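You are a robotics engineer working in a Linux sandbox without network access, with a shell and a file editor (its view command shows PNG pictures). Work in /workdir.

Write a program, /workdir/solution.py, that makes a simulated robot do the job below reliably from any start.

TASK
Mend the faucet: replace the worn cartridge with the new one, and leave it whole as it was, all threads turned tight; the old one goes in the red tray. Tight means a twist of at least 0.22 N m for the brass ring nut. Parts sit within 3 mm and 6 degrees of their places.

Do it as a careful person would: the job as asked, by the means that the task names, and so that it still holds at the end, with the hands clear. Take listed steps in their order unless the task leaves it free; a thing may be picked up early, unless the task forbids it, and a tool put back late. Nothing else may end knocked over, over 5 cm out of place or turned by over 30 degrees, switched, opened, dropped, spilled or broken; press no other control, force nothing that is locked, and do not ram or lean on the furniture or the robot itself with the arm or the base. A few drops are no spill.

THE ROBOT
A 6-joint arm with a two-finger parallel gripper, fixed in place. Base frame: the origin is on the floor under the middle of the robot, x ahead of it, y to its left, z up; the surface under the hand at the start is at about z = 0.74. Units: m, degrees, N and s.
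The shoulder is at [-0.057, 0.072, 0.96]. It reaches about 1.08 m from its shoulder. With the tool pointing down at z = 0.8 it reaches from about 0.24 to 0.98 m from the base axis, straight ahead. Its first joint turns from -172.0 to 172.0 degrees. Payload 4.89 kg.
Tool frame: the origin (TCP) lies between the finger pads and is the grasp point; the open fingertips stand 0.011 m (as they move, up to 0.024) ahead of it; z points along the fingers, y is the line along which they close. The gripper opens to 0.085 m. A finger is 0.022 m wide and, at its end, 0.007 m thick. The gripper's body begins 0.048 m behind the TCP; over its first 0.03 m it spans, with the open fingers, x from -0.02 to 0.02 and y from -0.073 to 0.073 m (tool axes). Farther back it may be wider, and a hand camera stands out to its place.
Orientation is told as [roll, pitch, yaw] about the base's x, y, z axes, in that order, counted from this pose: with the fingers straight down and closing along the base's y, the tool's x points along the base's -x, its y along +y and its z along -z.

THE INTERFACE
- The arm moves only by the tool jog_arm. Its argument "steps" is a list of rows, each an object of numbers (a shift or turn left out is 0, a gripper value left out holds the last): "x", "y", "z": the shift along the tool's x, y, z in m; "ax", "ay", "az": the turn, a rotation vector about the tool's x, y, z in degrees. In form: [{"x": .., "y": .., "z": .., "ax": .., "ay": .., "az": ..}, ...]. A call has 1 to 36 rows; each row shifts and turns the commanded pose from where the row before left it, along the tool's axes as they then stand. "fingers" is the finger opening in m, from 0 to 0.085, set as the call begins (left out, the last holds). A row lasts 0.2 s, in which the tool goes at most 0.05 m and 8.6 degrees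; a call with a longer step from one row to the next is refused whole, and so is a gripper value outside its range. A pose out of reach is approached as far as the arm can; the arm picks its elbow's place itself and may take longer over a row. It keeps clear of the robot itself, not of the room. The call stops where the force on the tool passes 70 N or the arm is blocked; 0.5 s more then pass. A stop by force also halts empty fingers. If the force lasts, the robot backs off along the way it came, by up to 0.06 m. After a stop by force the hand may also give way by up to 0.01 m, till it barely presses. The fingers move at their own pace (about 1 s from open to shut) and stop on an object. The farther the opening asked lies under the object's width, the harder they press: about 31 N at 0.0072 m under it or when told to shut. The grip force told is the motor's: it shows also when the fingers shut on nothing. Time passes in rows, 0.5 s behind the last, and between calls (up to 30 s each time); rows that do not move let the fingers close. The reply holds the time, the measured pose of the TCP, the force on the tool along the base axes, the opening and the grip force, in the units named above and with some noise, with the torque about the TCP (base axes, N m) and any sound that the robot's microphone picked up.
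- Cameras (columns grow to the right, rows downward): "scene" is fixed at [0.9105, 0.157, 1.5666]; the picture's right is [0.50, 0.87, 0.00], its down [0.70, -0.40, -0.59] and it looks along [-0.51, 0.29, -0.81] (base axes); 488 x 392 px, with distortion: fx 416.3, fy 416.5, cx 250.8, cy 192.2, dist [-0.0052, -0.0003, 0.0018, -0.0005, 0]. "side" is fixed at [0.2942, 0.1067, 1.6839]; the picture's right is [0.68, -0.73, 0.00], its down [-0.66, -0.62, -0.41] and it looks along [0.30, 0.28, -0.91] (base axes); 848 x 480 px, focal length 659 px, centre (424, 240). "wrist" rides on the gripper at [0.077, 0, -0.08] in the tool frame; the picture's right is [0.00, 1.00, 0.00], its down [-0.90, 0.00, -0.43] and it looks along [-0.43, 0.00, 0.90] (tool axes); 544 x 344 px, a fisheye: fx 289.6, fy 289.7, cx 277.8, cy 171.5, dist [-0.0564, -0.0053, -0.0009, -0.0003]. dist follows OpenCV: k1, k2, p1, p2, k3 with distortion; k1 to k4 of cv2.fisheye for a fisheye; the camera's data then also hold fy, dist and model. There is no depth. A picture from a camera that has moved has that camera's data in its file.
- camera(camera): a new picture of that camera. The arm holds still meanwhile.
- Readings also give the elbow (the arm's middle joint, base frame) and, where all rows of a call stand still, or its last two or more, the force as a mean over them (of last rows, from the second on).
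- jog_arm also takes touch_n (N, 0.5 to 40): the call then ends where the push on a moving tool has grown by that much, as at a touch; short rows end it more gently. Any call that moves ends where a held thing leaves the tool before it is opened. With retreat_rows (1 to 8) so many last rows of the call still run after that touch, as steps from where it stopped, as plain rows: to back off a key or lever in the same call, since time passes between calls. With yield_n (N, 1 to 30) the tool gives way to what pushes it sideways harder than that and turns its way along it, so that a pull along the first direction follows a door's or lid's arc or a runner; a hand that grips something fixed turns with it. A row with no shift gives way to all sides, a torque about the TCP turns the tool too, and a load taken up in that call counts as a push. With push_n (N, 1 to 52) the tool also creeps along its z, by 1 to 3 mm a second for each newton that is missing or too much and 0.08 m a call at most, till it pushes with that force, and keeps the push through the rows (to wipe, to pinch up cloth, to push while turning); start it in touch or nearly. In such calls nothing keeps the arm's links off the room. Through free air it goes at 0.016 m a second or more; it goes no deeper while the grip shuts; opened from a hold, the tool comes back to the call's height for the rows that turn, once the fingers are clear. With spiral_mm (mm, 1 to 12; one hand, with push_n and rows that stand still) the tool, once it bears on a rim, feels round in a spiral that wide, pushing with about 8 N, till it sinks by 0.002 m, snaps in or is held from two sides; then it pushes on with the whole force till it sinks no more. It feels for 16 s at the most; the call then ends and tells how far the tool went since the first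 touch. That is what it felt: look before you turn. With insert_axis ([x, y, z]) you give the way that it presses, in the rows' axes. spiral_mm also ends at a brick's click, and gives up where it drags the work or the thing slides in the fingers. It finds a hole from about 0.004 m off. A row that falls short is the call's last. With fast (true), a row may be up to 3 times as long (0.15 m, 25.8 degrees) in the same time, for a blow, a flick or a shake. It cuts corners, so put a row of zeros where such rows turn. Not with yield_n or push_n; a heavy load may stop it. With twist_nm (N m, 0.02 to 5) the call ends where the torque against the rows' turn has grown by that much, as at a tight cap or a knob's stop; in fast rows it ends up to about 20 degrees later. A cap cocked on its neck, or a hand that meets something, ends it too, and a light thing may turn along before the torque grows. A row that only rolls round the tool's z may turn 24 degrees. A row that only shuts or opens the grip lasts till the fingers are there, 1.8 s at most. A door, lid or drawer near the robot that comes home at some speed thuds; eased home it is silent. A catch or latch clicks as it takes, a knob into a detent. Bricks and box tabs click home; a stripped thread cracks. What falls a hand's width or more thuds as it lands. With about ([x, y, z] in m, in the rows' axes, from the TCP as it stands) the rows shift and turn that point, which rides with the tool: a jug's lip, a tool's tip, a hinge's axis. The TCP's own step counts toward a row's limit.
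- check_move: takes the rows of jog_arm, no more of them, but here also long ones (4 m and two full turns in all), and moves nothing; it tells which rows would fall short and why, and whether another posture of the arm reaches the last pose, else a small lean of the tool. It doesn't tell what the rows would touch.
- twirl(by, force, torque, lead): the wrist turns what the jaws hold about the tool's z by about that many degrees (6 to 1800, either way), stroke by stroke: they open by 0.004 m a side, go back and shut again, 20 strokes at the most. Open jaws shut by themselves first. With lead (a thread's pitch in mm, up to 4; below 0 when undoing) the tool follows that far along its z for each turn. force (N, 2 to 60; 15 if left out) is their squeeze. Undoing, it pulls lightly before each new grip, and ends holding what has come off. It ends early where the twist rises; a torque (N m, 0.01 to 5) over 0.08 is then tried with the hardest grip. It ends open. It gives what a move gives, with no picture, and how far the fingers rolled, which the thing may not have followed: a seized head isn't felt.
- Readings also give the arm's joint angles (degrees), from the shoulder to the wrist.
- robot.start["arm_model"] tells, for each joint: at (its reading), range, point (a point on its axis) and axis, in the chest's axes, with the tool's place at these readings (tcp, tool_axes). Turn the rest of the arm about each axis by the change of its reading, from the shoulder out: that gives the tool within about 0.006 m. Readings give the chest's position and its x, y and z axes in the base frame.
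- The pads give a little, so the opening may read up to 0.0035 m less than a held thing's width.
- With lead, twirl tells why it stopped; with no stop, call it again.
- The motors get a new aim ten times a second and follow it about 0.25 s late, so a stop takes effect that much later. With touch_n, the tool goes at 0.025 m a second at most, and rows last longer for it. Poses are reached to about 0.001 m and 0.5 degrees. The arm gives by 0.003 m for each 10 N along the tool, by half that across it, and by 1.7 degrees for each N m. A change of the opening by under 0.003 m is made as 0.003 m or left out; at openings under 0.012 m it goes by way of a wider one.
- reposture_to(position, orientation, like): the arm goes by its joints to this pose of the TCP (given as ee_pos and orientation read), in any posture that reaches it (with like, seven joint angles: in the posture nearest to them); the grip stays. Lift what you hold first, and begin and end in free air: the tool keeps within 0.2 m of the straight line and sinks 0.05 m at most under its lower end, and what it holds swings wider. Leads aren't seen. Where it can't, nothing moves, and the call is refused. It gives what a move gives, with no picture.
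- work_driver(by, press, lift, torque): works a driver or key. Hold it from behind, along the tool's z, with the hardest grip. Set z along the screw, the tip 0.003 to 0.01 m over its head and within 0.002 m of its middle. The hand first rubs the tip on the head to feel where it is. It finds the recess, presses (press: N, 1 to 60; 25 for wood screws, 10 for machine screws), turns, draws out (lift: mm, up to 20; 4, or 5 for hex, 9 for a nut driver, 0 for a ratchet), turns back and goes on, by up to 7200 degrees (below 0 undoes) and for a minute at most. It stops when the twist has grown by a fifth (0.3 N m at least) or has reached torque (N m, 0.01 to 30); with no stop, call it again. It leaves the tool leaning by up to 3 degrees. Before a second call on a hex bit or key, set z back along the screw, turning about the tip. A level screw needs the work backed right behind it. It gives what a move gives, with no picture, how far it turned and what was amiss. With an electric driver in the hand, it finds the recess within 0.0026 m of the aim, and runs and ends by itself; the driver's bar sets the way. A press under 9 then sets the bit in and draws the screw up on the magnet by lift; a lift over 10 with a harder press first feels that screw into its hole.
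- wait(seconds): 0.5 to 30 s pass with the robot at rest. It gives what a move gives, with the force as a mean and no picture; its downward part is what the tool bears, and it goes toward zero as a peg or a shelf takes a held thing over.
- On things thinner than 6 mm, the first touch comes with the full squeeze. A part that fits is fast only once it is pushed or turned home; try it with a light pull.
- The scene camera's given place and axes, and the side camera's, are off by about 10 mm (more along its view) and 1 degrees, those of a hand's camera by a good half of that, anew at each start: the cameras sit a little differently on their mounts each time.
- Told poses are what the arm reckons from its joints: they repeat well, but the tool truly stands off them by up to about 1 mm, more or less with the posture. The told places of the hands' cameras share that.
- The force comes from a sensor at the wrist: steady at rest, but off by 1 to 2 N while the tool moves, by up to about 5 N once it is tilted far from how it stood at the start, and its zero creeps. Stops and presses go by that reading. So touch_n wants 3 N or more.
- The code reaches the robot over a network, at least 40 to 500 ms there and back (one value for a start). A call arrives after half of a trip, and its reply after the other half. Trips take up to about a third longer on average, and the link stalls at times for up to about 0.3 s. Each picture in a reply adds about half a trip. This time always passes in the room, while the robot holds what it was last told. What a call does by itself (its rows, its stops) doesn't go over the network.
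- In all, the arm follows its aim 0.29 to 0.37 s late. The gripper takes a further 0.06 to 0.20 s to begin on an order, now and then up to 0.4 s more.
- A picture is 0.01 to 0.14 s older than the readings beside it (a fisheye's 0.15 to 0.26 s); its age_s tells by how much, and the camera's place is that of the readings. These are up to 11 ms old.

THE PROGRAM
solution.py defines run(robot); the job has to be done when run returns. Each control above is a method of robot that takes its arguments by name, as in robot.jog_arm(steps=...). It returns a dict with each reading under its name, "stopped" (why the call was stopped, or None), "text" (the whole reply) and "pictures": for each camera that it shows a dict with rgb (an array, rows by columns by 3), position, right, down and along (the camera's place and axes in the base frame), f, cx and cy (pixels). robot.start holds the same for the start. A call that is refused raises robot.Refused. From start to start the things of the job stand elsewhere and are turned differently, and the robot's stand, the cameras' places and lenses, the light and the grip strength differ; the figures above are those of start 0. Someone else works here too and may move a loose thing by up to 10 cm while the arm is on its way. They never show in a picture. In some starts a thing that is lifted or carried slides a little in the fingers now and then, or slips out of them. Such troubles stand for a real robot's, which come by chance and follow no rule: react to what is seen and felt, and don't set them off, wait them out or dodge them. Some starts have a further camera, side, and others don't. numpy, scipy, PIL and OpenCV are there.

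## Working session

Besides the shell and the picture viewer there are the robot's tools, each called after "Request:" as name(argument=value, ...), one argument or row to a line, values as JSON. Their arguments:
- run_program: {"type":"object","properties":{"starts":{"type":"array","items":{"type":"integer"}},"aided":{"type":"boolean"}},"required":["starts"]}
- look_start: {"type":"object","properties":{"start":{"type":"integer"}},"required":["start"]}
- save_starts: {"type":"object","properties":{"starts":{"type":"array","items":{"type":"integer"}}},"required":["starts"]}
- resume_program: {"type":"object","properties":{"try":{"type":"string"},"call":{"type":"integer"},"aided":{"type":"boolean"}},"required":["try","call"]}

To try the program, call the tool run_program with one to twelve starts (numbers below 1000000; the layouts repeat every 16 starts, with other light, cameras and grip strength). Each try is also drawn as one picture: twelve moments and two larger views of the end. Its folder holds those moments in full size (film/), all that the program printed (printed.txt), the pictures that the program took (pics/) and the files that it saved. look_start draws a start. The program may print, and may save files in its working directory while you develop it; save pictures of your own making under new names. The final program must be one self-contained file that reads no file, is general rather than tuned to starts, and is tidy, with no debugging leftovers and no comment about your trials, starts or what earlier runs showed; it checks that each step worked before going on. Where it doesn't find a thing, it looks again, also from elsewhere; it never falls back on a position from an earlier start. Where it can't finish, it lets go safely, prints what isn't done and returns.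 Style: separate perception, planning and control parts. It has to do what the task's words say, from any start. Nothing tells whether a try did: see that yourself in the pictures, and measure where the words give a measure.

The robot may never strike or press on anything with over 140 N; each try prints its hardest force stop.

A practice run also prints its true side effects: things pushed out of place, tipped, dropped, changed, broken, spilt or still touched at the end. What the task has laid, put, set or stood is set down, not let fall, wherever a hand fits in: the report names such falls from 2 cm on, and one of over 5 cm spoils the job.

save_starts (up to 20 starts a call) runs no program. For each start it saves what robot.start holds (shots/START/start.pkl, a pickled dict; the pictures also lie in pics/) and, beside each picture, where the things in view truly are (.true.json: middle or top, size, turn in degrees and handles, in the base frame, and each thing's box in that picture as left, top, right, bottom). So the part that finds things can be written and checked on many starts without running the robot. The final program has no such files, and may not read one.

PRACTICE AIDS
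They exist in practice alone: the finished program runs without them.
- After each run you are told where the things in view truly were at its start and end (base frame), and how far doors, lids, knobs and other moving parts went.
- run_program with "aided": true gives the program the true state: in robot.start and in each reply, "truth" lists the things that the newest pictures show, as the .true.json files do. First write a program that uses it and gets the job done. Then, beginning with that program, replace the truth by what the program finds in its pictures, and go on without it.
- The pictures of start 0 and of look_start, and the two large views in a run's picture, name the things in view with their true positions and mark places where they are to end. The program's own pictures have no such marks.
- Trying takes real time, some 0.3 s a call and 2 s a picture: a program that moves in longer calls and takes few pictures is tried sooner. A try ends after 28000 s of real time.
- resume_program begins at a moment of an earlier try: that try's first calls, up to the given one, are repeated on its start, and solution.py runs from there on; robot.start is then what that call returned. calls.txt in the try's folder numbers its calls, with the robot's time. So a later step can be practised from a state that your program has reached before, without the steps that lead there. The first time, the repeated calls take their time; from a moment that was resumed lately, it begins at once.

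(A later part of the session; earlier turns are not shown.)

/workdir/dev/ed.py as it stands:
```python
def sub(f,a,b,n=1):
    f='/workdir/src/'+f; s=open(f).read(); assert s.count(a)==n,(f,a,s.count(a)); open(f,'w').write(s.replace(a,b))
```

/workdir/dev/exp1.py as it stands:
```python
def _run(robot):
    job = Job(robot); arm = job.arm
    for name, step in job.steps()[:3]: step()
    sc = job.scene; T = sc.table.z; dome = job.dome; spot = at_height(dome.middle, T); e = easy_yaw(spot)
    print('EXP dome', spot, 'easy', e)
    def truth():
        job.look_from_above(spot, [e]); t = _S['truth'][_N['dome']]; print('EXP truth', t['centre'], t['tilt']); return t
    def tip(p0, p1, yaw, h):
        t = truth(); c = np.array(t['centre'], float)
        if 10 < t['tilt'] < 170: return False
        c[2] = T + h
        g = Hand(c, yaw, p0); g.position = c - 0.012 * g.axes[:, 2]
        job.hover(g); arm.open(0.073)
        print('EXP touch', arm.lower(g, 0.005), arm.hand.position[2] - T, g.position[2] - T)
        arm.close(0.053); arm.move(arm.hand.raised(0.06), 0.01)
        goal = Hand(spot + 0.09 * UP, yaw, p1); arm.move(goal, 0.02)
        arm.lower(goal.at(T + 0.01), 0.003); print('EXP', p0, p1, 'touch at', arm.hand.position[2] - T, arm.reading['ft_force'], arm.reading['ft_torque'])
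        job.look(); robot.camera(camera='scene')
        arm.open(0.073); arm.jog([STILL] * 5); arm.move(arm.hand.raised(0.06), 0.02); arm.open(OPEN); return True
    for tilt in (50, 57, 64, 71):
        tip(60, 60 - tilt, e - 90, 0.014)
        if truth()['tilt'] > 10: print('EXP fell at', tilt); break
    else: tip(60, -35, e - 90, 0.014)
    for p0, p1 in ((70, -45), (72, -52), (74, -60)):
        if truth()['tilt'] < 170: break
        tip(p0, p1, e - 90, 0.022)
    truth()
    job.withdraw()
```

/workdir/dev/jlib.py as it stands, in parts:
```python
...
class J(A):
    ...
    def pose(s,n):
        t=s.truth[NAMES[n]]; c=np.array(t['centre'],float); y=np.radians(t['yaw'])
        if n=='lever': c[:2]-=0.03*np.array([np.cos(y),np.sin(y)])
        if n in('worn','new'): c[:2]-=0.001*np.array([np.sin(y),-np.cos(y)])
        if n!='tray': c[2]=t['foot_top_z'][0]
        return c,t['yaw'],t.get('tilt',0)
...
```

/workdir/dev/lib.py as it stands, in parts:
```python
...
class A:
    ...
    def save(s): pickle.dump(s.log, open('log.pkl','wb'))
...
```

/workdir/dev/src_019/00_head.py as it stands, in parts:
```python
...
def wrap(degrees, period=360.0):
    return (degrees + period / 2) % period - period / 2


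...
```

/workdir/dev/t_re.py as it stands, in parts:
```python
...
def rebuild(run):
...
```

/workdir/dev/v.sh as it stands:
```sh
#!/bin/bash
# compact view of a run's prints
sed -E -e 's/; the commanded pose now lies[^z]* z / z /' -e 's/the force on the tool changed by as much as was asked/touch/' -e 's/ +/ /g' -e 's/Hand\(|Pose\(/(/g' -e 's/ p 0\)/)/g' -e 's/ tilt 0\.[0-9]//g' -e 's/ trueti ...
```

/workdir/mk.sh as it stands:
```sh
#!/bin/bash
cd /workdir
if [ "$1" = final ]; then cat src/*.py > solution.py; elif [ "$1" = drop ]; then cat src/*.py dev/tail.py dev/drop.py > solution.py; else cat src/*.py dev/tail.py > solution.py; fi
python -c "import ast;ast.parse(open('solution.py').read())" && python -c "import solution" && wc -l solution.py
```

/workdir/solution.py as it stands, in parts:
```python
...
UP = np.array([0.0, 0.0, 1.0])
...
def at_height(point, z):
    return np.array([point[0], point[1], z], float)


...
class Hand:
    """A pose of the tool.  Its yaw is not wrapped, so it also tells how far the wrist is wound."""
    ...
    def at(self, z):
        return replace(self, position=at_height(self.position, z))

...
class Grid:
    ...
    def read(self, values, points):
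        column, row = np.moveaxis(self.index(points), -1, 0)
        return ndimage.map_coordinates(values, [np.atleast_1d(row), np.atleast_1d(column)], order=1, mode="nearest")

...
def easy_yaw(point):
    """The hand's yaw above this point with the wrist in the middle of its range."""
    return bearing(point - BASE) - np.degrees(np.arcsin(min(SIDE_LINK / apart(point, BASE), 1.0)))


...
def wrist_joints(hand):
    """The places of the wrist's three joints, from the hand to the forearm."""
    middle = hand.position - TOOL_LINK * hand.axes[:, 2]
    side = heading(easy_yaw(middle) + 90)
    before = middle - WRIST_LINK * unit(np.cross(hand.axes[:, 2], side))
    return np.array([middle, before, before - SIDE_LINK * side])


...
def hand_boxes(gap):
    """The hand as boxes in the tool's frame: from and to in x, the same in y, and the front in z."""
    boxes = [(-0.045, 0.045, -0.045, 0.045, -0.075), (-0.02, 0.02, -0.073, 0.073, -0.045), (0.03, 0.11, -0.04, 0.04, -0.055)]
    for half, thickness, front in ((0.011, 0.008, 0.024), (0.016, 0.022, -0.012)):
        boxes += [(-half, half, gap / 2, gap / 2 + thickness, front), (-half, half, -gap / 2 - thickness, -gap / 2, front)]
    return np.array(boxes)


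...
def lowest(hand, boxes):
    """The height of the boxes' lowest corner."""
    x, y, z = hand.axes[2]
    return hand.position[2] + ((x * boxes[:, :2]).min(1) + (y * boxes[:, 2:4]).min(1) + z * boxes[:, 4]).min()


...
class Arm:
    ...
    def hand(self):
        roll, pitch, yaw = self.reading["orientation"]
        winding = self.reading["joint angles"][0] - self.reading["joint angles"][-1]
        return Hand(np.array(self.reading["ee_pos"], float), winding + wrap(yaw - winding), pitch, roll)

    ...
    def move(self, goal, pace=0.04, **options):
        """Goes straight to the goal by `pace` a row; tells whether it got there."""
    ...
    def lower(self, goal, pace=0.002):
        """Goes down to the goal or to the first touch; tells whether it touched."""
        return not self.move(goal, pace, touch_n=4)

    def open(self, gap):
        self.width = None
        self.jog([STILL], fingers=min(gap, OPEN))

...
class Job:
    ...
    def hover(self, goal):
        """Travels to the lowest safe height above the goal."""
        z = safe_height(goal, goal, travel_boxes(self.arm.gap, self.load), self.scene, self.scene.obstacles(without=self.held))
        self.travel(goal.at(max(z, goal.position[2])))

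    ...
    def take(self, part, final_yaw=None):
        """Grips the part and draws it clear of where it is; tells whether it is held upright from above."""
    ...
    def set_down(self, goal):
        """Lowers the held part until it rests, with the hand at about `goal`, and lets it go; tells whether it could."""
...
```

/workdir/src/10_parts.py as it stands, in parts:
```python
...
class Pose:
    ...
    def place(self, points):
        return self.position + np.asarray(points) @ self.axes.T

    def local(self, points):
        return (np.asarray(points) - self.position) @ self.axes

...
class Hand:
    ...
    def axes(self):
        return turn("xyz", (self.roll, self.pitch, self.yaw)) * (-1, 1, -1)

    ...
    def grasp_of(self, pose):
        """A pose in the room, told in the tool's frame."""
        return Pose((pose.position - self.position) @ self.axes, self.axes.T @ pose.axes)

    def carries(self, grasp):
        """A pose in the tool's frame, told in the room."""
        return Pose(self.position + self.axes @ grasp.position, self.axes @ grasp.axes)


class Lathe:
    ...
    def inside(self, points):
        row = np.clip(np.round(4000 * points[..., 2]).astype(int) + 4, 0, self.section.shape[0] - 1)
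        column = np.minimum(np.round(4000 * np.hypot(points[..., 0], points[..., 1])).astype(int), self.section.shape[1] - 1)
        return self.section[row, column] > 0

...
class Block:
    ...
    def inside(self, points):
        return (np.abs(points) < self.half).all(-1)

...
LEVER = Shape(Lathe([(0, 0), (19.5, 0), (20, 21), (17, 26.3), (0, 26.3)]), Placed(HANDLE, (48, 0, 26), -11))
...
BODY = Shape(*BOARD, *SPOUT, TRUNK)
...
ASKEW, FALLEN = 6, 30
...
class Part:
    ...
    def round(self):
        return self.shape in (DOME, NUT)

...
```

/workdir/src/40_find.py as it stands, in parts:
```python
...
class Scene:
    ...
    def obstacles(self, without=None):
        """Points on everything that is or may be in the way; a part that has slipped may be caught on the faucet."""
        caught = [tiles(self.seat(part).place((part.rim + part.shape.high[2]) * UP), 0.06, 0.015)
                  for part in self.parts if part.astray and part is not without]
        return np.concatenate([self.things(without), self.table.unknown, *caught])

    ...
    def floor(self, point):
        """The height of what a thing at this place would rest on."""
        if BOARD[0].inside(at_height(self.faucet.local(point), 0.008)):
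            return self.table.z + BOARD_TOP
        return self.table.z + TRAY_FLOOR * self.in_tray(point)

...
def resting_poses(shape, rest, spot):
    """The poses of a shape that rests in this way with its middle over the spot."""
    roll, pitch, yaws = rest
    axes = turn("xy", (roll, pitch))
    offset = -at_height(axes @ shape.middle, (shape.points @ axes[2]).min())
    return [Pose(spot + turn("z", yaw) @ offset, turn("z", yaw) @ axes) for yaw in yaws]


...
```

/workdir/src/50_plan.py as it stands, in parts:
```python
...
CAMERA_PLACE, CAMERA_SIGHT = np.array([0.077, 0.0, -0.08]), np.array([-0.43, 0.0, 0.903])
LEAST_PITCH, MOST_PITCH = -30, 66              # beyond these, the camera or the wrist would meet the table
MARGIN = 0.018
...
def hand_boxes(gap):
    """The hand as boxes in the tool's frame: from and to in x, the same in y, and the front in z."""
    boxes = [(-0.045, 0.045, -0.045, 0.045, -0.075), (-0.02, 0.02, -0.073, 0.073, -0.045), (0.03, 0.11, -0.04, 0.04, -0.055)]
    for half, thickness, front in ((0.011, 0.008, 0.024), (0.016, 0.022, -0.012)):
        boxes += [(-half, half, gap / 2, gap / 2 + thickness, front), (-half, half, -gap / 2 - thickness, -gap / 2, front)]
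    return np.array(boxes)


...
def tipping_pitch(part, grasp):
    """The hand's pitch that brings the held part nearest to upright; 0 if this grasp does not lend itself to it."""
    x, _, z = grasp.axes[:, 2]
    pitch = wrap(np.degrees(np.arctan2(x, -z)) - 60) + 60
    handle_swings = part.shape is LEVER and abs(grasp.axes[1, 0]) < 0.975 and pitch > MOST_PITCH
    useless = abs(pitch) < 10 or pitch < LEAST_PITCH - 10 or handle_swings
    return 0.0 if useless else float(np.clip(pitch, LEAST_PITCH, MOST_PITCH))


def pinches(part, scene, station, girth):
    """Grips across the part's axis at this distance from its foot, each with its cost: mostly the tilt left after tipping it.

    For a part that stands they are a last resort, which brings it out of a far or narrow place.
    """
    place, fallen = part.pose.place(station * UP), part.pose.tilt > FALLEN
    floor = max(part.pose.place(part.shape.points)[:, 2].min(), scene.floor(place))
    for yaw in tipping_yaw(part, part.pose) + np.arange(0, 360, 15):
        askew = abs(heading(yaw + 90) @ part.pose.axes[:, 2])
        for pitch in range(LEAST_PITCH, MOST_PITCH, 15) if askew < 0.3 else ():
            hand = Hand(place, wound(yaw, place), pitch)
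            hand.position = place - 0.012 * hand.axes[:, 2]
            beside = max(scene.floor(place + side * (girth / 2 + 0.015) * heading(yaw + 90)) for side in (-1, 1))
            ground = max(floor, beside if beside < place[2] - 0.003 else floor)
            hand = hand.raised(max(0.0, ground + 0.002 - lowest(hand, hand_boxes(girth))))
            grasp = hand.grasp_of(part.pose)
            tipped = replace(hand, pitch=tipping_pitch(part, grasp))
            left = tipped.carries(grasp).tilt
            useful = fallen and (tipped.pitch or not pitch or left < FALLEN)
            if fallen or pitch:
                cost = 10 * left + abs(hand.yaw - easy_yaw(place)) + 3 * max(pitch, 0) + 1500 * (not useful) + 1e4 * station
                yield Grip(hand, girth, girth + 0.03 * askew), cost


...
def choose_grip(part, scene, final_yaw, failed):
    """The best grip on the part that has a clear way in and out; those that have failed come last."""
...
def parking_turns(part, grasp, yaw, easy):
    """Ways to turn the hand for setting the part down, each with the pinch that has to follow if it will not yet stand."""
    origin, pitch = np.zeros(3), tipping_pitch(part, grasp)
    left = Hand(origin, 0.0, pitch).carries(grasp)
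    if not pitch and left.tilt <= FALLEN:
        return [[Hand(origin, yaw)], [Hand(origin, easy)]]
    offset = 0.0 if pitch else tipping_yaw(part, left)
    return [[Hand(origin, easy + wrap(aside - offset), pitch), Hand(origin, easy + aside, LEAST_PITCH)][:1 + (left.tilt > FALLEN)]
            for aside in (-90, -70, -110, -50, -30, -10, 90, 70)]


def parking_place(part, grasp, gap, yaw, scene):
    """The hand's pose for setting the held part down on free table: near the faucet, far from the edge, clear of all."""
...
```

```bash
cd /workdir; dev/v.sh 020_start1 220 | tail -32
```

```text
EXP dome [0.5082 0.6391 0.7401] easy 45.077794784959465
EXP truth [0.507, 0.64, 0.755] 0
 180 - lower ([0.5144 0.6327 0.7601] yaw -44.9 p 60) 0.005 => True at [0.5143 0.6324 0.8152] F -2.1 
EXP touch True 0.07509208972505332 0.020000000000000018
Traceback (most recent call last):
 File "solution.py", line 1777, in run
 try: _run(_Robot(robot))
 ~~~~^^^^^^^^^^^^^^^
 File "solution.py", line 1804, in _run
 tip(60, 60 - tilt, e - 90, 0.014)
 ~~~^^^^^^^^^^^^^^^^^^^^^^^^^^^^^^
 File "solution.py", line 1798, in tip
 arm.close(0.053); arm.move(arm.hand.raised(0.06), 0.01)
 ~~~~~~~~~^^^^^^^
 File "solution.py", line 1240, in close
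 raise Mishap("the fingers did not close on the part")
<run_path>.Mishap: the fingers did not close on the part
Traceback (most recent call last):
 File "solution.py", line 1777, in run
 try: _run(_Robot(robot))
 ~~~~^^^^^^^^^^^^^^^
 File "solution.py", line 1804, in _run
 tip(60, 60 - tilt, e - 90, 0.014)
 ~~~^^^^^^^^^^^^^^^^^^^^^^^^^^^^^^
 File "solution.py", line 1798, in tip
 arm.close(0.053); arm.move(arm.hand.raised(0.06), 0.01)
 ~~~~~~~~~^^^^^^^
 File "solution.py", line 1240, in close
 raise Mishap("the fingers did not close on the part")
<run_path>.Mishap: the fingers did not close on the part

 . mishaps []
```

```bash
cd /workdir; python - <<'EOF'
s=open('dev/exp1.py').read()
s=s.replace("spot = at_height(dome.middle, T); e = easy_yaw(spot)","spot = np.array([0.50, 0.485, T]); e = easy_yaw(spot)\n    job.take(dome); g = Hand(spot + dome.hold * UP, e); job.hover(g); job.set_down(g)")
open('dev/exp1.py','w').write(s)
EOF
cat src/*.py dev/tail.py dev/exp1.py > solution.py
```

```text
(no output)
```

Request:
run_program(
  starts=[1],
  aided=true,
)

```text
start 1: the program ran to its end; ended at 365 s after 176 calls; force stops 0; side effects: none; picture: runs/021_start1/film.png
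truly, at the start (base frame, m): new cartridge middle [0.418, 0.548, 0.779], turned 148.0 degrees; chrome dome cover middle [0.637, 0.63, 0.841], turned 0.0 degrees; chrome lever middle [0.667, 0.63, 0.879], turned 0.0 degrees; red tray top [0.73, 0.482, 0.744], turned -2.0 degrees
truly, at the end (base frame, m): new cartridge middle [0.418, 0.548, 0.779], turned 148.0 degrees; chrome dome cover middle [0.495, 0.492, 0.755], turned 5.0 degrees; brass ring nut middle [0.637, 0.63, 0.836], turned 0.0 degrees; chrome lever middle [0.566, 0.73, 0.758], turned 0.0 degrees; worn cartridge middle [0.637, 0.629, 0.838], turned 0.0 degrees; red tray top [0.73, 0.482, 0.744], turned -2.0 degrees; red tray middle [0.73, 0.482, 0.754], turned -2.0 degrees; green tube middle [0.252, 0.534, 0.744]; green tube plug middle [0.292, 0.647, 0.748], turned 0.0 degrees
                                                                                                                                                                                                                                                                                                                                                                                                                                                                                                                                                                                                                                                                                                                                                                                                                                                                                                                                                                                                                                                                                                                                                                                                                                                                                                                                                                                                                                                                                                                                                                                            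                                                                                                                                                                                                                                                                                                                                                                                                                                                                                                                                                                                                                                                                                                                                                                                                                                                                                                                                                                                           . mishaps []
```

```bash
cd /workdir; dev/v.sh 021_start1 220 | grep -E "EXP|\*|Error|Mishap" | tail -52
```

```text
 91 * jog_arm heard: pop z 0.9014 gap 0.04 Tz 0.0
EXP dome [0.5 0.485 0.7398] easy 35.977451558791316
EXP truth [0.5, 0.485, 0.755] 0
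EXP touch False 0.020182124353254505 0.020000000000000018
EXP 60 10 touch at 0.04168212435325447 [-0.5, -0.4, -0.2] [0.04, -0.12, -0.03]
EXP truth [0.522, 0.46, 0.755] 0
EXP truth [0.522, 0.46, 0.755] 0
EXP touch False 0.01978212435325455 0.020000000000000018
EXP 60 3 touch at 0.04158212435325448 [0.0, -0.7, 0.4] [0.12, 0.0, 0.01]
EXP truth [0.476, 0.544, 0.756] 180
EXP fell at 57
EXP truth [0.476, 0.544, 0.756] 180
EXP truth [0.476, 0.544, 0.756] 180
EXP touch False 0.025382124353254487 0.026104241719907995
EXP 70 -45 touch at 0.0373821243532545 [1.2, 1.1, 1.2] [-0.04, 0.25, -0.05]
EXP truth [0.549, 0.431, 0.756] 180
EXP truth [0.549, 0.431, 0.756] 180
EXP touch False 0.025882124353254543 0.025708203932499396
EXP 72 -52 touch at 0.03478212435325445 [1.3, 1.3, 1.3] [0.01, 0.3, -0.09]
EXP truth [0.495, 0.492, 0.755] 0
EXP truth [0.495, 0.492, 0.755] 0
```

```bash
cd /workdir; cat > dev/exp2.py <<'EOF'


def _run(robot):
    job = Job(robot); arm = job.arm; T = 0.74; spot = np.array([0.50, 0.47, T])
    e = easy_yaw(spot); arm.move(Hand(spot + 0.3 * UP, e - 90)); arm.move(Hand(spot + 0.12 * UP, e - 90)); arm.open(0.053)
    for p in (0, -40, -50, -56, -62, -68, -75, -85):
        g = Hand(spot + 0.12 * UP, e - 90, p); arm.move(g); arm.move(g.at(T + (0.05 if p > -60 else 0.09)))
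        t = arm.lower(g.at(T), 0.002); print('EXP', p, t, arm.hand.position[2] - T, arm.reading['ft_force'], arm.reading['ft_torque'], 'model', -lowest(g.at(0), hand_boxes(0.053)), wrist_joints(arm.hand)[:, 2] - T)
        if p in (-56, -75): robot.camera(camera='scene')
        arm.move(g)
    for p in (66, 72, 76):
        g = Hand(spot + 0.12 * UP, e - 90, p); arm.move(g); arm.move(g.at(T + 0.05))
        t = arm.lower(g.at(T), 0.002); print('EXP', p, t, arm.hand.position[2] - T, arm.reading['ft_force'], arm.reading['ft_torque'], 'model', -lowest(g.at(0), hand_boxes(0.053)), wrist_joints(arm.hand)[:, 2] - T)
        arm.move(g)
    arm.move(Hand(spot + 0.2 * UP, e))
EOF
cat src/*.py dev/tail.py dev/exp2.py > solution.py
```

```text
(no output)
```

Request:
run_program(
  starts=[1],
  aided=true,
)

```text
start 1: the program ran to its end; ended at 91 s after 50 calls; force stops 0; side effects: none; picture: runs/022_start1/film.png
truly, at the start (base frame, m): new cartridge middle [0.418, 0.548, 0.779], turned 148.0 degrees; chrome dome cover middle [0.637, 0.63, 0.841], turned 0.0 degrees; chrome lever middle [0.667, 0.63, 0.879], turned 0.0 degrees; red tray top [0.73, 0.482, 0.744], turned -2.0 degrees
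truly, at the end (base frame, m): new cartridge middle [0.394, 0.522, 0.779], turned 146.0 degrees; chrome dome cover middle [0.637, 0.63, 0.841], turned 0.0 degrees; chrome lever middle [0.667, 0.63, 0.879], turned 0.0 degrees; red tray top [0.73, 0.482, 0.744], turned -2.0 degrees; red tray middle [0.73, 0.482, 0.754], turned -2.0 degrees; green tube middle [0.252, 0.534, 0.744]; green tube plug middle [0.292, 0.647, 0.748], turned 0.0 degrees; green tube plug middle [0.212, 0.647, 0.748], turned 0.0 degrees; red tube plug middle [0.159, 0.647, 0.748], turned 0.0 degrees; red tube middle [0.119, 0.535, 0.744]
                                                                                                                                                                                                                                                                                                                                                                                                                                                                                                                                                                                                                                                                                                                                                                                                                                                                                                                                                                                                                                                                                                                                                                                                                                                                                                                                                                                                                                                                                                                                                                                                                                                                                                                                                                                                                                                    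                                                                                                                                                                                                                                                                                                                                                                                                                                                                                                                                                                                                                                                                                                                                   . mishaps []
```

```bash
cd /workdir; dev/v.sh 022_start1 220 | grep -E "EXP|\*|Error|Mishap" | tail -52; ls runs/022_start1/pics
```

```text
EXP 0 True 0.020199999999999996 [-0.5, -0.1, 0.7] [0.0, -0.04, 0.0] model 0.024 [0.2622 0.2625 0.2625]
EXP -40 True 0.03320000000000001 [1.1, 0.4, 2.3] [0.12, 0.32, -0.02] model 0.028574192693975535 [0.2189 0.2378 0.2378]
EXP -50 True 0.052000000000000046 [1.9, 0.2, 3.9] [0.31, 0.52, -0.1] model 0.04891157021032792 [0.2111 0.2405 0.2405]
EXP -56 True 0.05600000000000005 [1.6, 0.7, 1.6] [0.06, 0.34, -0.11] model 0.06043852329016354 [0.2096 0.2427 0.2427]
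EXP -62 True 0.0776 [1.4, 1.0, 1.4] [0.08, 0.34, -0.12] model 0.07130329926125796 [0.1938 0.2431 0.2431]
EXP -68 True 0.08989999999999998 [1.1, 1.6, 2.5] [0.16, 0.38, -0.15] model 0.08138686136447146 [0.1829 0.2451 0.2451]
EXP -75 True 0.09660000000000002 [1.5, 1.1, 2.1] [0.16, 0.37, -0.17] model 0.09201679341115887 [0.1794 0.2464 0.2464]
 53 * jog_arm stopped in row 2: the arm was blocked (hand on something outside) z 0.8642 gap 0.0532 Tz -0.18
EXP -85 True 0.08699999999999997 [1.4, 2.2, 1.2] [0.15, 0.29, -0.24] model 0.1047878509389708 [0.108 0.2052 0.2052]
EXP 66 True 0.018399999999999972 [-2.6, -1.1, -0.7] [0.27, -0.08, -0.46] model 0.019810679467887816 [0.1172 0.1773 0.1773]
EXP 72 True 0.02400000000000002 [-3.2, -0.4, -2.4] [0.37, 0.01, -0.51] model 0.019621268655160853 [0.1 0.1737 0.1737]
EXP 76 True 0.031299999999999994 [-3.2, 0.3, -2.2] [0.32, 0.02, -0.46] model 0.02551916551244477 [0.0898 0.1727 0.1727]
000_scene.json
000_scene.png
000_side.json
000_side.png
000_wrist.json
000_wrist.png
024_scene.json
024_scene.png
039_scene.json
039_scene.png
```

```bash
cd /workdir; sed -i 's/\[0.50, 0.47, T\]/[0.60, 0.45, T]/; s/for p in (0, -40, -50, -56, -62, -68, -75, -85)/for p in (-40, -50, -56, -62, -68, -75)/; s/for p in (66, 72, 76):/for p in ():/' dev/exp2.py; cat src/*.py dev/tail.py dev/exp2.py > solution.py
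```

```text
(no output)
```

Request:
run_program(
  starts=[1],
  aided=true,
)

```text
start 1: the program ran to its end; ended at 64 s after 30 calls; force stops 0; side effects: none; picture: runs/023_start1/film.png
truly, at the start (base frame, m): new cartridge middle [0.418, 0.548, 0.779], turned 148.0 degrees; chrome dome cover middle [0.637, 0.63, 0.841], turned 0.0 degrees; chrome lever middle [0.667, 0.63, 0.879], turned 0.0 degrees; red tray top [0.73, 0.482, 0.744], turned -2.0 degrees
truly, at the end (base frame, m): new cartridge middle [0.418, 0.548, 0.779], turned 148.0 degrees; chrome dome cover middle [0.637, 0.63, 0.841], turned 0.0 degrees; chrome lever middle [0.667, 0.63, 0.879], turned 0.0 degrees; red tray top [0.73, 0.482, 0.744], turned -2.0 degrees; red tray middle [0.73, 0.482, 0.754], turned -2.0 degrees; green tube middle [0.252, 0.534, 0.744]; green tube plug middle [0.292, 0.647, 0.748], turned 0.0 degrees
                                                                                                                                                                                                                                                                                                                                                                                                                                                                                                                                                                                                                                                                                                                                                                                                                                                                                                                                                                                                                                                                                                                                                                                                                                                                                                                                                                                                                                                                                           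                                                                                                                                                                                                                                                                                                                                                                                                                                                                                                                                                                                                                                                                                                                                                                                                                                                                                                                                                                                                                                                                                            . mishaps []
```

```bash
cd /workdir; dev/v.sh 023_start1 220 | grep -E "EXP|\*|Error|Mishap" | tail -52; python - <<'EOF'
import glob
from PIL import Image
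fs=sorted(glob.glob('runs/023_start1/pics/0[1-9]*_scene.png')); m=Image.new('RGB',(976*len(fs)//1,784))
for i,f in enumerate(fs): m.paste(Image.open(f).resize((976,784),Image.BICUBIC),(976*i,0))
m.save('tmp/m.png')
EOF
```

```text
EXP -40 True 0.022599999999999953 [0.6, 0.4, 1.8] [0.07, 0.23, -0.01] model 0.028574192693975528 [0.2077 0.2254 0.2254]
EXP -50 True 0.021299999999999986 [1.2, 0.9, 1.3] [-0.03, 0.27, -0.07] model 0.048911570210327916 [0.1772 0.2056 0.2056]
EXP -56 True 0.024900000000000033 [0.8, 1.3, 1.6] [0.04, 0.3, -0.07] model 0.06043852329016354 [0.1602 0.1977 0.1977]
EXP -62 True 0.03700000000000003 [0.9, 1.2, 2.2] [0.15, 0.38, -0.08] model 0.07130329926125796 [0.1506 0.1985 0.1985]
EXP -68 True 0.05030000000000001 [1.9, 1.4, 1.1] [0.05, 0.31, -0.23] model 0.08138686136447146 [0.1413 0.2008 0.2008]
EXP -75 True 0.06520000000000004 [0.6, 1.7, 0.8] [0.04, 0.24, -0.09] model 0.09201679341115887 [0.1291 0.2041 0.2041]
```

View /workdir/tmp/m.png

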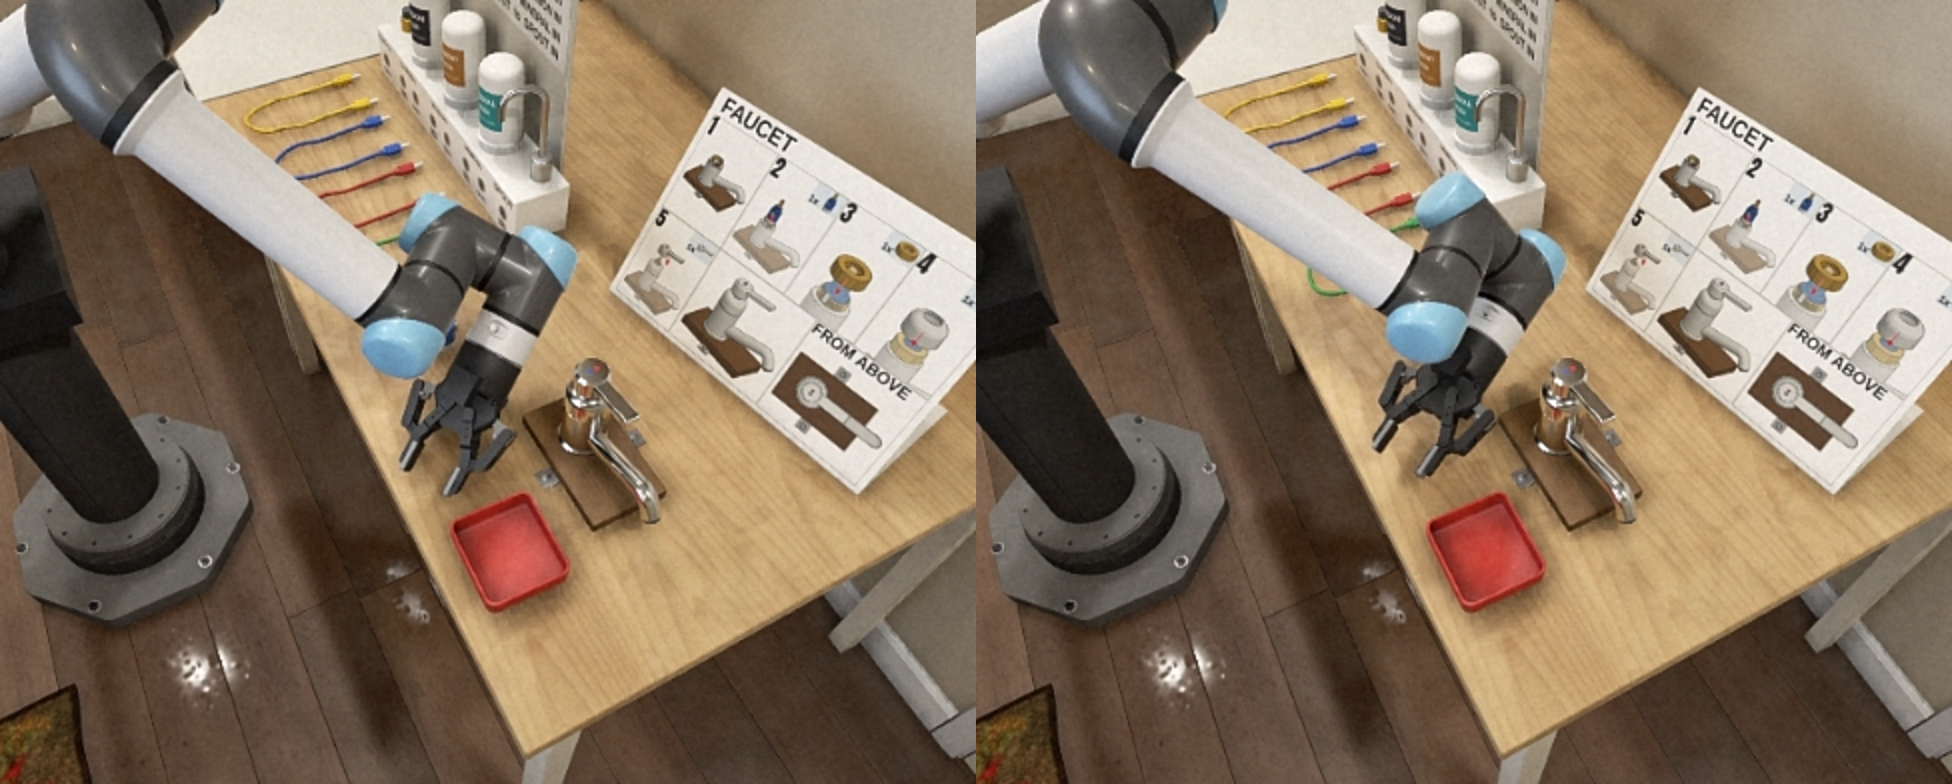

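```bash
cd /workdir; python - <<'EOF'
import sys; sys.path.insert(0,'dev')
from ed import sub
P='50_plan.py'
sub(P,"LEAST_PITCH, MOST_PITCH = -30, 66              # beyond these, the camera or the wrist would meet the table",
      "PITCHES = (-58, -45, -30, -15, 0, 15, 30, 45, 60, 72)       # beyond these, the camera or the gripper's body would meet the table")
sub(P,'''    boxes = [(-0.045, 0.045, -0.045, 0.045, -0.075), (-0.02, 0.02, -0.073, 0.073, -0.045), (0.03, 0.11, -0.04, 0.04, -0.055)]
''','''    boxes = [(-0.05, 0.05, -0.05, 0.05, -0.075), (-0.02, 0.02, -0.073, 0.073, -0.045),
             (0.03, 0.085, -0.04, 0.04, -0.075), (0.03, 0.096, -0.04, 0.04, -0.093)]
''')
sub(P,'''    pitch = wrap(np.degrees(np.arctan2(x, -z)) - 60) + 60
    handle_swings = part.shape is LEVER and abs(grasp.axes[1, 0]) < 0.975 and pitch > MOST_PITCH
    useless = abs(pitch) < 10 or pitch < LEAST_PITCH - 10 or handle_swings
    return 0.0 if useless else float(np.clip(pitch, LEAST_PITCH, MOST_PITCH))
''','''    wanted = wrap(np.degrees(np.arctan2(x, -z)) - 7) + 7
    pitch = float(np.clip(wanted, PITCHES[0], PITCHES[-1]))
    handle_swings = part.shape is LEVER and abs(grasp.axes[1, 0]) < 0.975 and abs(pitch - wanted) > 10
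    return 0.0 if abs(pitch) < 10 or handle_swings else pitch
''')
sub(P,"for pitch in range(LEAST_PITCH, MOST_PITCH, 15) if askew < 0.3 else ():","for pitch in PITCHES if askew < 0.3 else ():")
sub(P,'''                cost = 10 * left + abs(hand.yaw - easy_yaw(place)) + 3 * max(pitch, 0) + 1500 * (not useful) + 1e4 * station
''','''                steep = max(pitch, -30 - pitch, 0) + max(abs(tipped.pitch) - 60, 0)
                cost = 10 * left + abs(hand.yaw - easy_yaw(place)) + 3 * steep + 1500 * (not useful) + 1e4 * station
''')
sub(P,'''    return [[Hand(origin, easy + wrap(aside - offset), pitch), Hand(origin, easy + aside, LEAST_PITCH)][:1 + (left.tilt > FALLEN)]
            for aside in (-90, -70, -110, -50, -30, -10, 90, 70)]''','''    return [[Hand(origin, easy + wrap(aside - offset), pitch), Hand(origin, easy + aside, -30 if pitch >= 0 else 30)]
            [:1 + (left.tilt > FALLEN)] for aside in (-90, -70, -110, -50, -30, -10, 90, 70)]''')
EOF
./mk.sh; cd dev; cat > t_plan3.py <<'EOF'
from t_re import *
rng=np.random.default_rng(int(sys.argv[1]))
for run in sys.argv[2:]:
    scene,parts,L,view=rebuild(run); F=scene.faucet.position; print(run,F,'easy',round(easy_yaw(F)),flush=True)
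    for p in parts[:3]: p.pose=None
    for k in range(24):
        part=parts[[0,0,1,1,2,3][k%6]]; keep=part.pose; part.seated=False
        rest=part.rests[1] if part.round and rng.random()<0.8 else part.rests[1+rng.integers(len(part.rests)-1)]
        while True:
            spot=F+np.append(rng.normal(0,0.09,2),0); spot[2]=scene.floor(spot); P=resting_poses(part.shape,rest,spot); part.pose=P[rng.integers(len(P))]
            pts=part.pose.place(part.shape.points)
            if not BODY.inside(scene.faucet.local(pts+0.002*UP)).any() and cKDTree(scene.obstacles(without=part)).query(pts+0.004*UP)[0].min()>0.002 and (scene.table.grid.read(scene.table.room,pts)>0).all(): break
        s=f"  {part.name} {rest[:2]} at {np.round((spot-F)*1000)}:"; t=time.time()
        try:
          for n in range(4):
            g=choose_grip(part,scene,None,[]); h=g.hand
            s+=f" [y{h.yaw-easy_yaw(h.position):.0f} p{h.pitch:.0f} w{g.width*1000:.0f} z{(h.position[2]-F[2])*1000:.0f}{'' if g.clear else ' BLOCKED'}"
            grasp=h.grasp_of(part.pose); goal=parking_place(part,grasp,g.width,h.yaw,scene); P=goal.carries(grasp)
            s+=f" -> y{goal.yaw-easy_yaw(goal.position):.0f} p{goal.pitch:.0f} tilt {P.tilt:.0f} fall {(P.place(part.shape.points)[:,2].min()-F[2])*1000:.0f}]"
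            if P.tilt<{'lever':50,'dome':54,'nut':62}.get(part.name,25): break
            c=[p for r in part.rests[1:] if not(part.name=='dome' and r[1]) for p in resting_poses(part.shape,r,at_height(P.place(part.shape.middle),F[2]))]
            part.pose=max(c,key=lambda p: np.trace(p.axes.T@P.axes) if part.name=='lever' else p.axes[:,2]@P.axes[:,2])
          else: s+=' STUCK'
        except (Mishap,Trouble) as e: s+=' FAIL '+str(e)
        print(s,f'{time.time()-t:.0f}s',flush=True)
        part.pose=keep; part.seated=part is parts[3]
EOF
(timeout 570 python t_plan3.py 1 019_start12 019_start15 > ../tmp/p1.txt 2>&1 &) ; timeout 570 python t_plan3.py 2 019_start2 019_start7 > ../tmp/p2.txt 2>&1; sleep 20; cat ../tmp/p1.txt ../tmp/p2.txt
```

```text
1783 solution.py
019_start12 [0.69 0.48 0.74] easy 28
  lever (-120, 3) at [184.  58.   0.]: [y-150 p30 w39 z37 -> y-88 p-58 tilt 32 fall 12] 2s
  lever (89, 9) at [ -46. -148.    0.]: [y24 p30 w39 z30 -> y-84 p-58 tilt 1 fall 22] 2s
  dome (180, 0) at [-110.  -61.    0.]: [y108 p-58 w53 z34 -> y-97 p72 tilt 50 fall 0] 4s
  dome (180, 0) at [-45.  79.   0.]: [y-79 p0 w53 z31 -> y-95 p72 tilt 108 fall 0] [y72 p-58 w53 z34 -> y-97 p72 tilt 50 fall 0] 8s
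  nut (180, 0) at [82. -2. 16.]: [y-114 p60 w46 z40 BLOCKED -> y-89 p-58 tilt 62 fall 4] [y96 p-30 w46 z33 -> y-97 p60 tilt 0 fall 2] 10s
  worn cartridge (0, 90) at [-112.  -28.    0.]: [y113 p-15 w34 z29 -> y-97 p72 tilt 3 fall 0] 3s
  lever (89, 9) at [ 23. 110.   0.]: [y32 p0 w39 z32 -> y-97 p72 tilt 17 fall 11] 2s
  lever (120, 3) at [23. 81.  0.]: [y-132 p0 w39 z39 -> y-80 p0 tilt 120 fall 0] [y-100 p-15 w39 z38 -> y-97 p72 tilt 33 fall 6] 4s
  dome (0, 97) at [  17. -147.    0.]: [y67 p30 w53 z38 -> y-89 p-58 tilt 9 fall 8] 4s
  dome (180, 0) at [42. 79.  0.]: [y-121 p-15 w53 z31 -> y-97 p72 tilt 93 fall 0] [y70 p-58 w53 z34 -> y-97 p72 tilt 50 fall 0] 8s
  nut (180, 0) at [  95. -203.    0.]: [y-26 p-30 w46 z28 -> y-97 p72 tilt 78 fall 0] [y-97 p-30 w46 z33 -> y-97 p60 tilt 0 fall 2] 4s
  worn cartridge (0, 90) at [-128.   30.    0.]: [y13 p15 w34 z29 -> y-88 p-58 tilt 17 fall 0] 3s
  lever (-120, 3) at [110.  34.  16.]: [y-7 p0 w39 z55 BLOCKED -> y-88 p-58 tilt 62 fall 6] [y89 p-30 w39 z30 -> y-95 p59 tilt 0 fall 12] 4s
  lever (180, -4.6) at [-17.  77.   0.]: [y-39 p-30 w39 z44 -> y-93 p72 tilt 78 fall 1] [y-99 p-30 w39 z30 -> y-95 p59 tilt 0 fall 12] 4s
  dome (180, 0) at [ 42. -93.   0.]: [y115 p-15 w53 z31 -> y-97 p72 tilt 93 fall 0] [y70 p-58 w53 z34 -> y-97 p72 tilt 50 fall 0] 8s
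  dome (180, 0) at [ 137. -137.    4.]: [y15 p-30 w53 z33 -> y-94 p72 tilt 78 fall 0] [y72 p-58 w53 z34 -> y-97 p72 tilt 50 fall 0] 8s
  nut (180, 0) at [ -90. -113.    0.]: [y53 p-58 w46 z34 -> y-97 p72 tilt 50 fall 9] 2s
  worn cartridge (0, 90) at [-98. 131.   0.]: [y-0 p15 w11 z29 -> y-88 p-58 tilt 23 fall -0] 3s
  lever (-89, 9) at [-38. -21.  16.]: [y-23 p-58 w39 z50 -> y-88 p-58 tilt 89 fall 0] [y89 p-30 w39 z30 -> y-95 p59 tilt 0 fall 12] 3s
  lever (-120, 3) at [  25. -104.    0.]: [y60 p-30 w39 z37 -> y-95 p72 tilt 18 fall 11] 2s
  dome (180, 0) at [-95. -81.   0.]: [y66 p-58 w53 z34 -> y-97 p72 tilt 50 fall -0] 4s
  dome (180, 0) at [  14. -192.    0.]: [y17 p-58 w53 z34 -> y-97 p72 tilt 50 fall -0] 4s
  nut (180, 0) at [ 81. -21.  16.]: [y67 p-45 w46 z43 -> y-94 p72 tilt 63 fall 0] [y-95 p-30 w46 z33 -> y-97 p60 tilt 0 fall 2] 4s
  worn cartridge (0, 90) at [-150.   75.    0.]: [y60 p-30 w11 z28 -> y-94 p60 tilt 0 fall 0] 3s
019_start15 [0.54 0.63 0.74] easy 43
  lever (-89, 9) at [-106.   57.    0.]: [y-70 p30 w39 z30 -> y-91 p-58 tilt 1 fall 22] 2s
  lever (-89, 9) at [-103.  -70.    0.]: [y116 p-30 w39 z30 -> y-97 p59 tilt 0 fall 12] 2s
  dome (180, 0) at [110.  87.   0.]: [y-117 p15 w53 z31 -> y-91 p-58 tilt 107 fall -0] [y78 p-58 w53 z34 -> y-98 p72 tilt 50 fall 0] 9s
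  dome (180, 0) at [   4. -146.    0.]: [y-34 p-58 w53 z34 -> y-98 p72 tilt 50 fall 0] 5s
  nut (180, 0) at [  -2. -114.    0.]: [y-37 p-58 w46 z34 -> y-99 p72 tilt 50 fall 9] 3s
  worn cartridge (0, 90) at [ -12. -105.    0.]: [y-13 p-30 w34 z28 -> y-96 p60 tilt 0 fall 0] 3s
  lever (-89, 9) at [-26.  68.   0.]: [y41 p15 w39 z31 -> y-99 p72 tilt 32 fall 7] 2s
  lever (180, -4.6) at [ -47. -114.    0.]: [y88 p-45 w39 z34 -> y-99 p72 tilt 63 fall 0] [y-107 p-30 w39 z30 -> y-97 p59 tilt 0 fall 12] 4s
  dome (180, 0) at [-182.   38.    0.]: [y35 p-58 w53 z34 -> y-98 p72 tilt 50 fall -0] 5s
  dome (180, 0) at [-127.   69.    0.]: [y22 p-58 w53 z34 -> y-98 p72 tilt 50 fall -0] 5s
  nut (180, 0) at [-101.    9.    0.]: [y-50 p-45 w46 z27 -> y-99 p72 tilt 63 fall 0] [y-102 p-30 w46 z33 -> y-98 p60 tilt 0 fall 2] 5s
  worn cartridge (0, 90) at [-139.   56.    0.]: [y-5 p-30 w34 z28 -> y-96 p60 tilt 0 fall 0] 3s
  lever (89, 9) at [ 61. -42.  16.]: [y61 p-15 w39 z47 BLOCKED -> y-99 p72 tilt 15 fall 12] 5s
  lever (89, 9) at [-21. -78.   0.]: [y-33 p-58 w39 z50 -> y-98 p31 tilt 0 fall 12] 2s
  dome (180, 0) at [-93.   4.   0.]: [y-49 p-58 w53 z34 -> y-98 p72 tilt 50 fall 0] 5s
  dome (180, 0) at [-56.  30.  16.]: [y-78 p-15 w53 z47 -> y-96 p72 tilt 93 fall 0] [y70 p-58 w53 z34 -> y-98 p72 tilt 50 fall 0] 9s
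  nut (180, 0) at [-66.  78.   0.]: [y-81 p-15 w46 z28 -> y-98 p72 tilt 93 fall 0] [y-101 p-30 w46 z33 -> y-98 p60 tilt 0 fall 2] 5s
  worn cartridge (0, 90) at [  -4. -160.    0.]: [y-21 p30 w34 z28 -> y-91 p-58 tilt 2 fall 1] 3s
  lever (89, 9) at [ 77. -40.  16.]: [y52 p-15 w39 z47 -> y-99 p72 tilt 2 fall 16] 3s
  lever (-120, 3) at [-79.  90.   0.]: [y29 p0 w39 z39 -> y-90 p-58 tilt 62 fall 6] [y84 p-30 w39 z30 -> y-97 p59 tilt 0 fall 12] 3s
  dome (180, 0) at [161. -28.   0.]: [y116 p-15 w53 z31 -> y-96 p72 tilt 93 fall 0] [y70 p-58 w53 z34 -> y-98 p72 tilt 50 fall 0] 9s
  dome (180, 0) at [-26. 129.   0.]: [y-6 p-15 w53 z31 -> y-96 p72 tilt 93 fall 0] [y70 p-58 w53 z34 -> y-98 p72 tilt 50 fall 0] 8s
  nut (180, 0) at [29. 86.  0.]: [y-136 p0 w46 z26 -> y-98 p72 tilt 108 fall 0] [y-101 p-30 w46 z33 -> y-98 p60 tilt 0 fall 2] 4s
  worn cartridge (0, 90) at [-27. 129.   0.]: [y18 p-15 w34 z29 -> y-98 p72 tilt 15 fall 0] 2s
019_start2 [0.59 0.53 0.74] easy 35
  lever (-148, -1) at [-47. -37.  16.]: [y-27 p-30 w39 z56 -> y-61 p0 tilt 119 fall 0] [y-76 p-15 w39 z38 -> y-70 p72 tilt 33 fall 6] 5s
  lever (-120, 3) at [-29.  70.   0.]: [y62 p15 w39 z38 -> y-70 p72 tilt 63 fall 0] [y-78 p-15 w39 z31 -> y-92 p72 tilt 2 fall 16] 4s
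  dome (180, 0) at [ 11. -80.   0.]: [y47 p-58 w53 z34 -> y-85 p72 tilt 50 fall 0] 5s
  dome (180, 0) at [ 37. -91.   0.]: [y33 p-58 w53 z34 -> y-85 p72 tilt 50 fall 0] 5s
  nut (180, 0) at [ 185. -147.    4.]: [y57 p-30 w46 z32 -> y-82 p72 tilt 78 fall 0] [y-89 p-15 w46 z35 -> y-92 p72 tilt 3 fall 5] 5s
  worn cartridge (0, 90) at [-156. -135.    0.]: [y123 p-30 w34 z28 -> y-92 p60 tilt 0 fall 0] 3s
  lever (-89, 9) at [12. 97.  0.]: [y52 p0 w39 z32 BLOCKED -> y-16 p0 tilt 89 fall 0] [y-30 p-30 w39 z30 -> y-92 p59 tilt 0 fall 12] 7s
  lever (-148, -1) at [  78. -102.    0.]: [y48 p0 w39 z42 BLOCKED -> y-85 p0 tilt 148 fall 0] [y-67 p-15 w39 z41 -> y-70 p72 tilt 61 fall 1] [y-78 p-15 w39 z31 -> y-92 p72 tilt 2 fall 16] 12s
  dome (180, 0) at [-69. -97.   0.]: [y45 p-58 w53 z34 -> y-85 p72 tilt 50 fall 0] 5s
  dome (180, 0) at [102.  93.   0.]: [y9 p0 w53 z31 -> y-82 p72 tilt 108 fall 0] [y32 p-58 w53 z34 -> y-85 p72 tilt 50 fall 0] 9s
  nut (180, 0) at [ 8. 90.  0.]: [y95 p0 w46 z26 -> y-85 p72 tilt 108 fall 0] [y-92 p-15 w46 z35 -> y-92 p72 tilt 3 fall 5] 4s
  worn cartridge (0, 90) at [214.  25.   0.]: [y82 p-30 w34 z28 -> y-93 p60 tilt 15 fall 0] 3s
  lever (120, 3) at [-219.  108.    0.]: [y11 p0 w39 z39 -> y90 p-58 tilt 62 fall 6] [y-89 p0 w39 z32 -> y-90 p72 tilt 17 fall 11] 4s
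  lever (148, -1) at [-67.  43.   0.]: [y-70 p0 w39 z42 -> y90 p-58 tilt 90 fall 4] [y-89 p0 w39 z32 -> y-90 p72 tilt 17 fall 11] 4s
  dome (0, 97) at [-62.  80.   0.]: [y-4 p-15 w53 z44 -> y-44 p-58 tilt 56 fall -0] [y33 p-58 w53 z34 -> y-85 p72 tilt 50 fall 0] 9s
  dome (180, 0) at [-12. -82.   0.]: [y46 p-58 w53 z34 -> y-85 p72 tilt 50 fall 0] 5s
  nut (180, 0) at [103. 102.   0.]: [y99 p-15 w46 z28 -> y-82 p72 tilt 93 fall 0] [y-89 p-15 w46 z35 -> y-92 p72 tilt 3 fall 5] 4s
  worn cartridge (0, 90) at [ -74. -141.    0.]: [y-51 p-30 w34 z28 -> y-92 p60 tilt 0 fall 0] 3s
  lever (89, 9) at [-94.  87.   0.]: [y65 p-15 w39 z31 BLOCKED -> y-92 p72 tilt 15 fall 12] 6s
  lever (148, -1) at [  32. -177.    0.]: [y-25 p30 w39 z40 -> y90 p-58 tilt 60 fall 6] [y-89 p0 w39 z32 -> y-90 p72 tilt 17 fall 11] 4s
  dome (180, 0) at [-49. -48.  16.]: [y-4 p-58 w53 z50 -> y-85 p72 tilt 50 fall -0] 5s
  dome (0, 97) at [ 50. -40.  16.]: [y-15 p0 w53 z55 BLOCKED -> y-90 p72 tilt 29 fall 0] 8s
  nut (180, 0) at [ 45. -84.   0.]: [y48 p-58 w46 z34 -> y-84 p72 tilt 50 fall 9] 3s
  worn cartridge (0, 90) at [ 60. -81.   0.]: [y25 p-58 w34 z34 -> y-43 p-58 tilt 90 fall 0] [y117 p-30 w34 z28 -> y-92 p60 tilt 0 fall 0] 6s
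019_start7 [0.59 0.68 0.74] easy 43
  lever (148, -1) at [-123.  -72.    0.]: [y-14 p-30 w39 z40 -> y-84 p72 tilt 46 fall 3] 2s
  lever (148, -1) at [-191.   68.    0.]: [y-49 p-30 w39 z40 -> y-84 p72 tilt 46 fall 3] 2s
  dome (180, 0) at [ 20. -90.   0.]: [y23 p-58 w53 z34 -> y-100 p72 tilt 50 fall 0] 5s
  dome (180, 0) at [ 31. -80.   0.]: [y38 p-58 w53 z34 -> y-84 p72 tilt 50 fall -0] 4s
  nut (180, 0) at [  46. -177.    0.]: [y14 p-58 w46 z34 -> y-100 p72 tilt 50 fall 9] 3s
  worn cartridge (0, 90) at [  11. -114.    0.]: [y60 p15 w34 z29 -> y-65 p-58 tilt 17 fall -0] 3s
  lever (-89, 9) at [-80.   9.   0.]: [y-79 p0 w39 z32 -> y-26 p-58 tilt 31 fall 12] 2s
  lever (-148, -1) at [137.  67.   0.]: [y24 p-30 w39 z40 -> y-69 p72 tilt 110 fall 0] [y-75 p-15 w39 z38 -> y-84 p72 tilt 33 fall 6] 4s
  dome (180, 0) at [-183.   28.    0.]: [y-70 p-30 w53 z29 -> y-93 p72 tilt 78 fall 0] [y89 p-58 w53 z34 -> y-100 p72 tilt 50 fall 0] 8s
  dome (180, 0) at [  18. -101.    0.]: [y8 p-58 w53 z34 -> y-100 p72 tilt 50 fall 0] 4s
  nut (180, 0) at [-169.   45.    0.]: [y-85 p-30 w46 z28 -> y-84 p72 tilt 78 fall 0] [y-87 p-15 w46 z35 -> y-91 p72 tilt 3 fall 5] 4s
  worn cartridge (0, 90) at [-155. -178.    0.]: [y-124 p-30 w34 z28 -> y-91 p60 tilt 0 fall 0] 3s
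  lever (89, 9) at [-89. 107.   0.]: [y-19 p-30 w39 z30 -> y-91 p59 tilt 15 fall 7] 2s
  lever (180, -4.6) at [ -44. -171.    0.]: [y-42 p-45 w39 z34 -> y-101 p72 tilt 63 fall 0] [y-110 p-30 w39 z30 -> y-102 p59 tilt 0 fall 12] 4s
  dome (180, 0) at [-161.  101.    0.]: [y4 p-15 w53 z31 -> y-93 p72 tilt 93 fall 0] [y89 p-58 w53 z34 -> y-100 p72 tilt 50 fall 0] 8s
  dome (180, 0) at [-205.   10.    0.]: [y-25 p-30 w53 z29 -> y-93 p72 tilt 78 fall 0] [y89 p-58 w53 z34 -> y-100 p72 tilt 50 fall 0] 8s
  nut (180, 0) at [-116. -142.    0.]: [y65 p-58 w46 z34 -> y-100 p72 tilt 50 fall 9] 3s
  worn cartridge (0, 90) at [-111. -160.    0.]: [y20 p-30 w34 z28 -> y-91 p60 tilt 0 fall 0] 3s
  lever (-89, 9) at [-106.  -42.    0.]: [y112 p-15 w39 z31 -> y-102 p72 tilt 15 fall 12] 2s
  lever (-89, 9) at [  -5. -130.    0.]: [y66 p15 w39 z31 -> y-26 p-58 tilt 16 fall 17] 2s
  dome (180, 0) at [-92. -43.   0.]: [y-46 p-15 w53 z31 -> y-93 p72 tilt 93 fall 0] [y89 p-58 w53 z34 -> y-100 p72 tilt 50 fall 0] 8s
  dome (0, 97) at [-87. -61.   0.]: [y77 p-58 w53 z50 -> y-89 p-58 tilt 97 fall 0] [y65 p-58 w53 z34 -> y-100 p72 tilt 50 fall -0] 7s
  nut (180, 0) at [ 73. -23.  16.]: [y52 p-45 w46 z43 -> y-84 p72 tilt 63 fall 0] [y-87 p-15 w46 z35 -> y-91 p72 tilt 3 fall 5] 4s
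  worn cartridge (0, 90) at [  49. -122.    0.]: [y2 p15 w34 z29 -> y-65 p-58 tilt 17 fall 0] 2s
```

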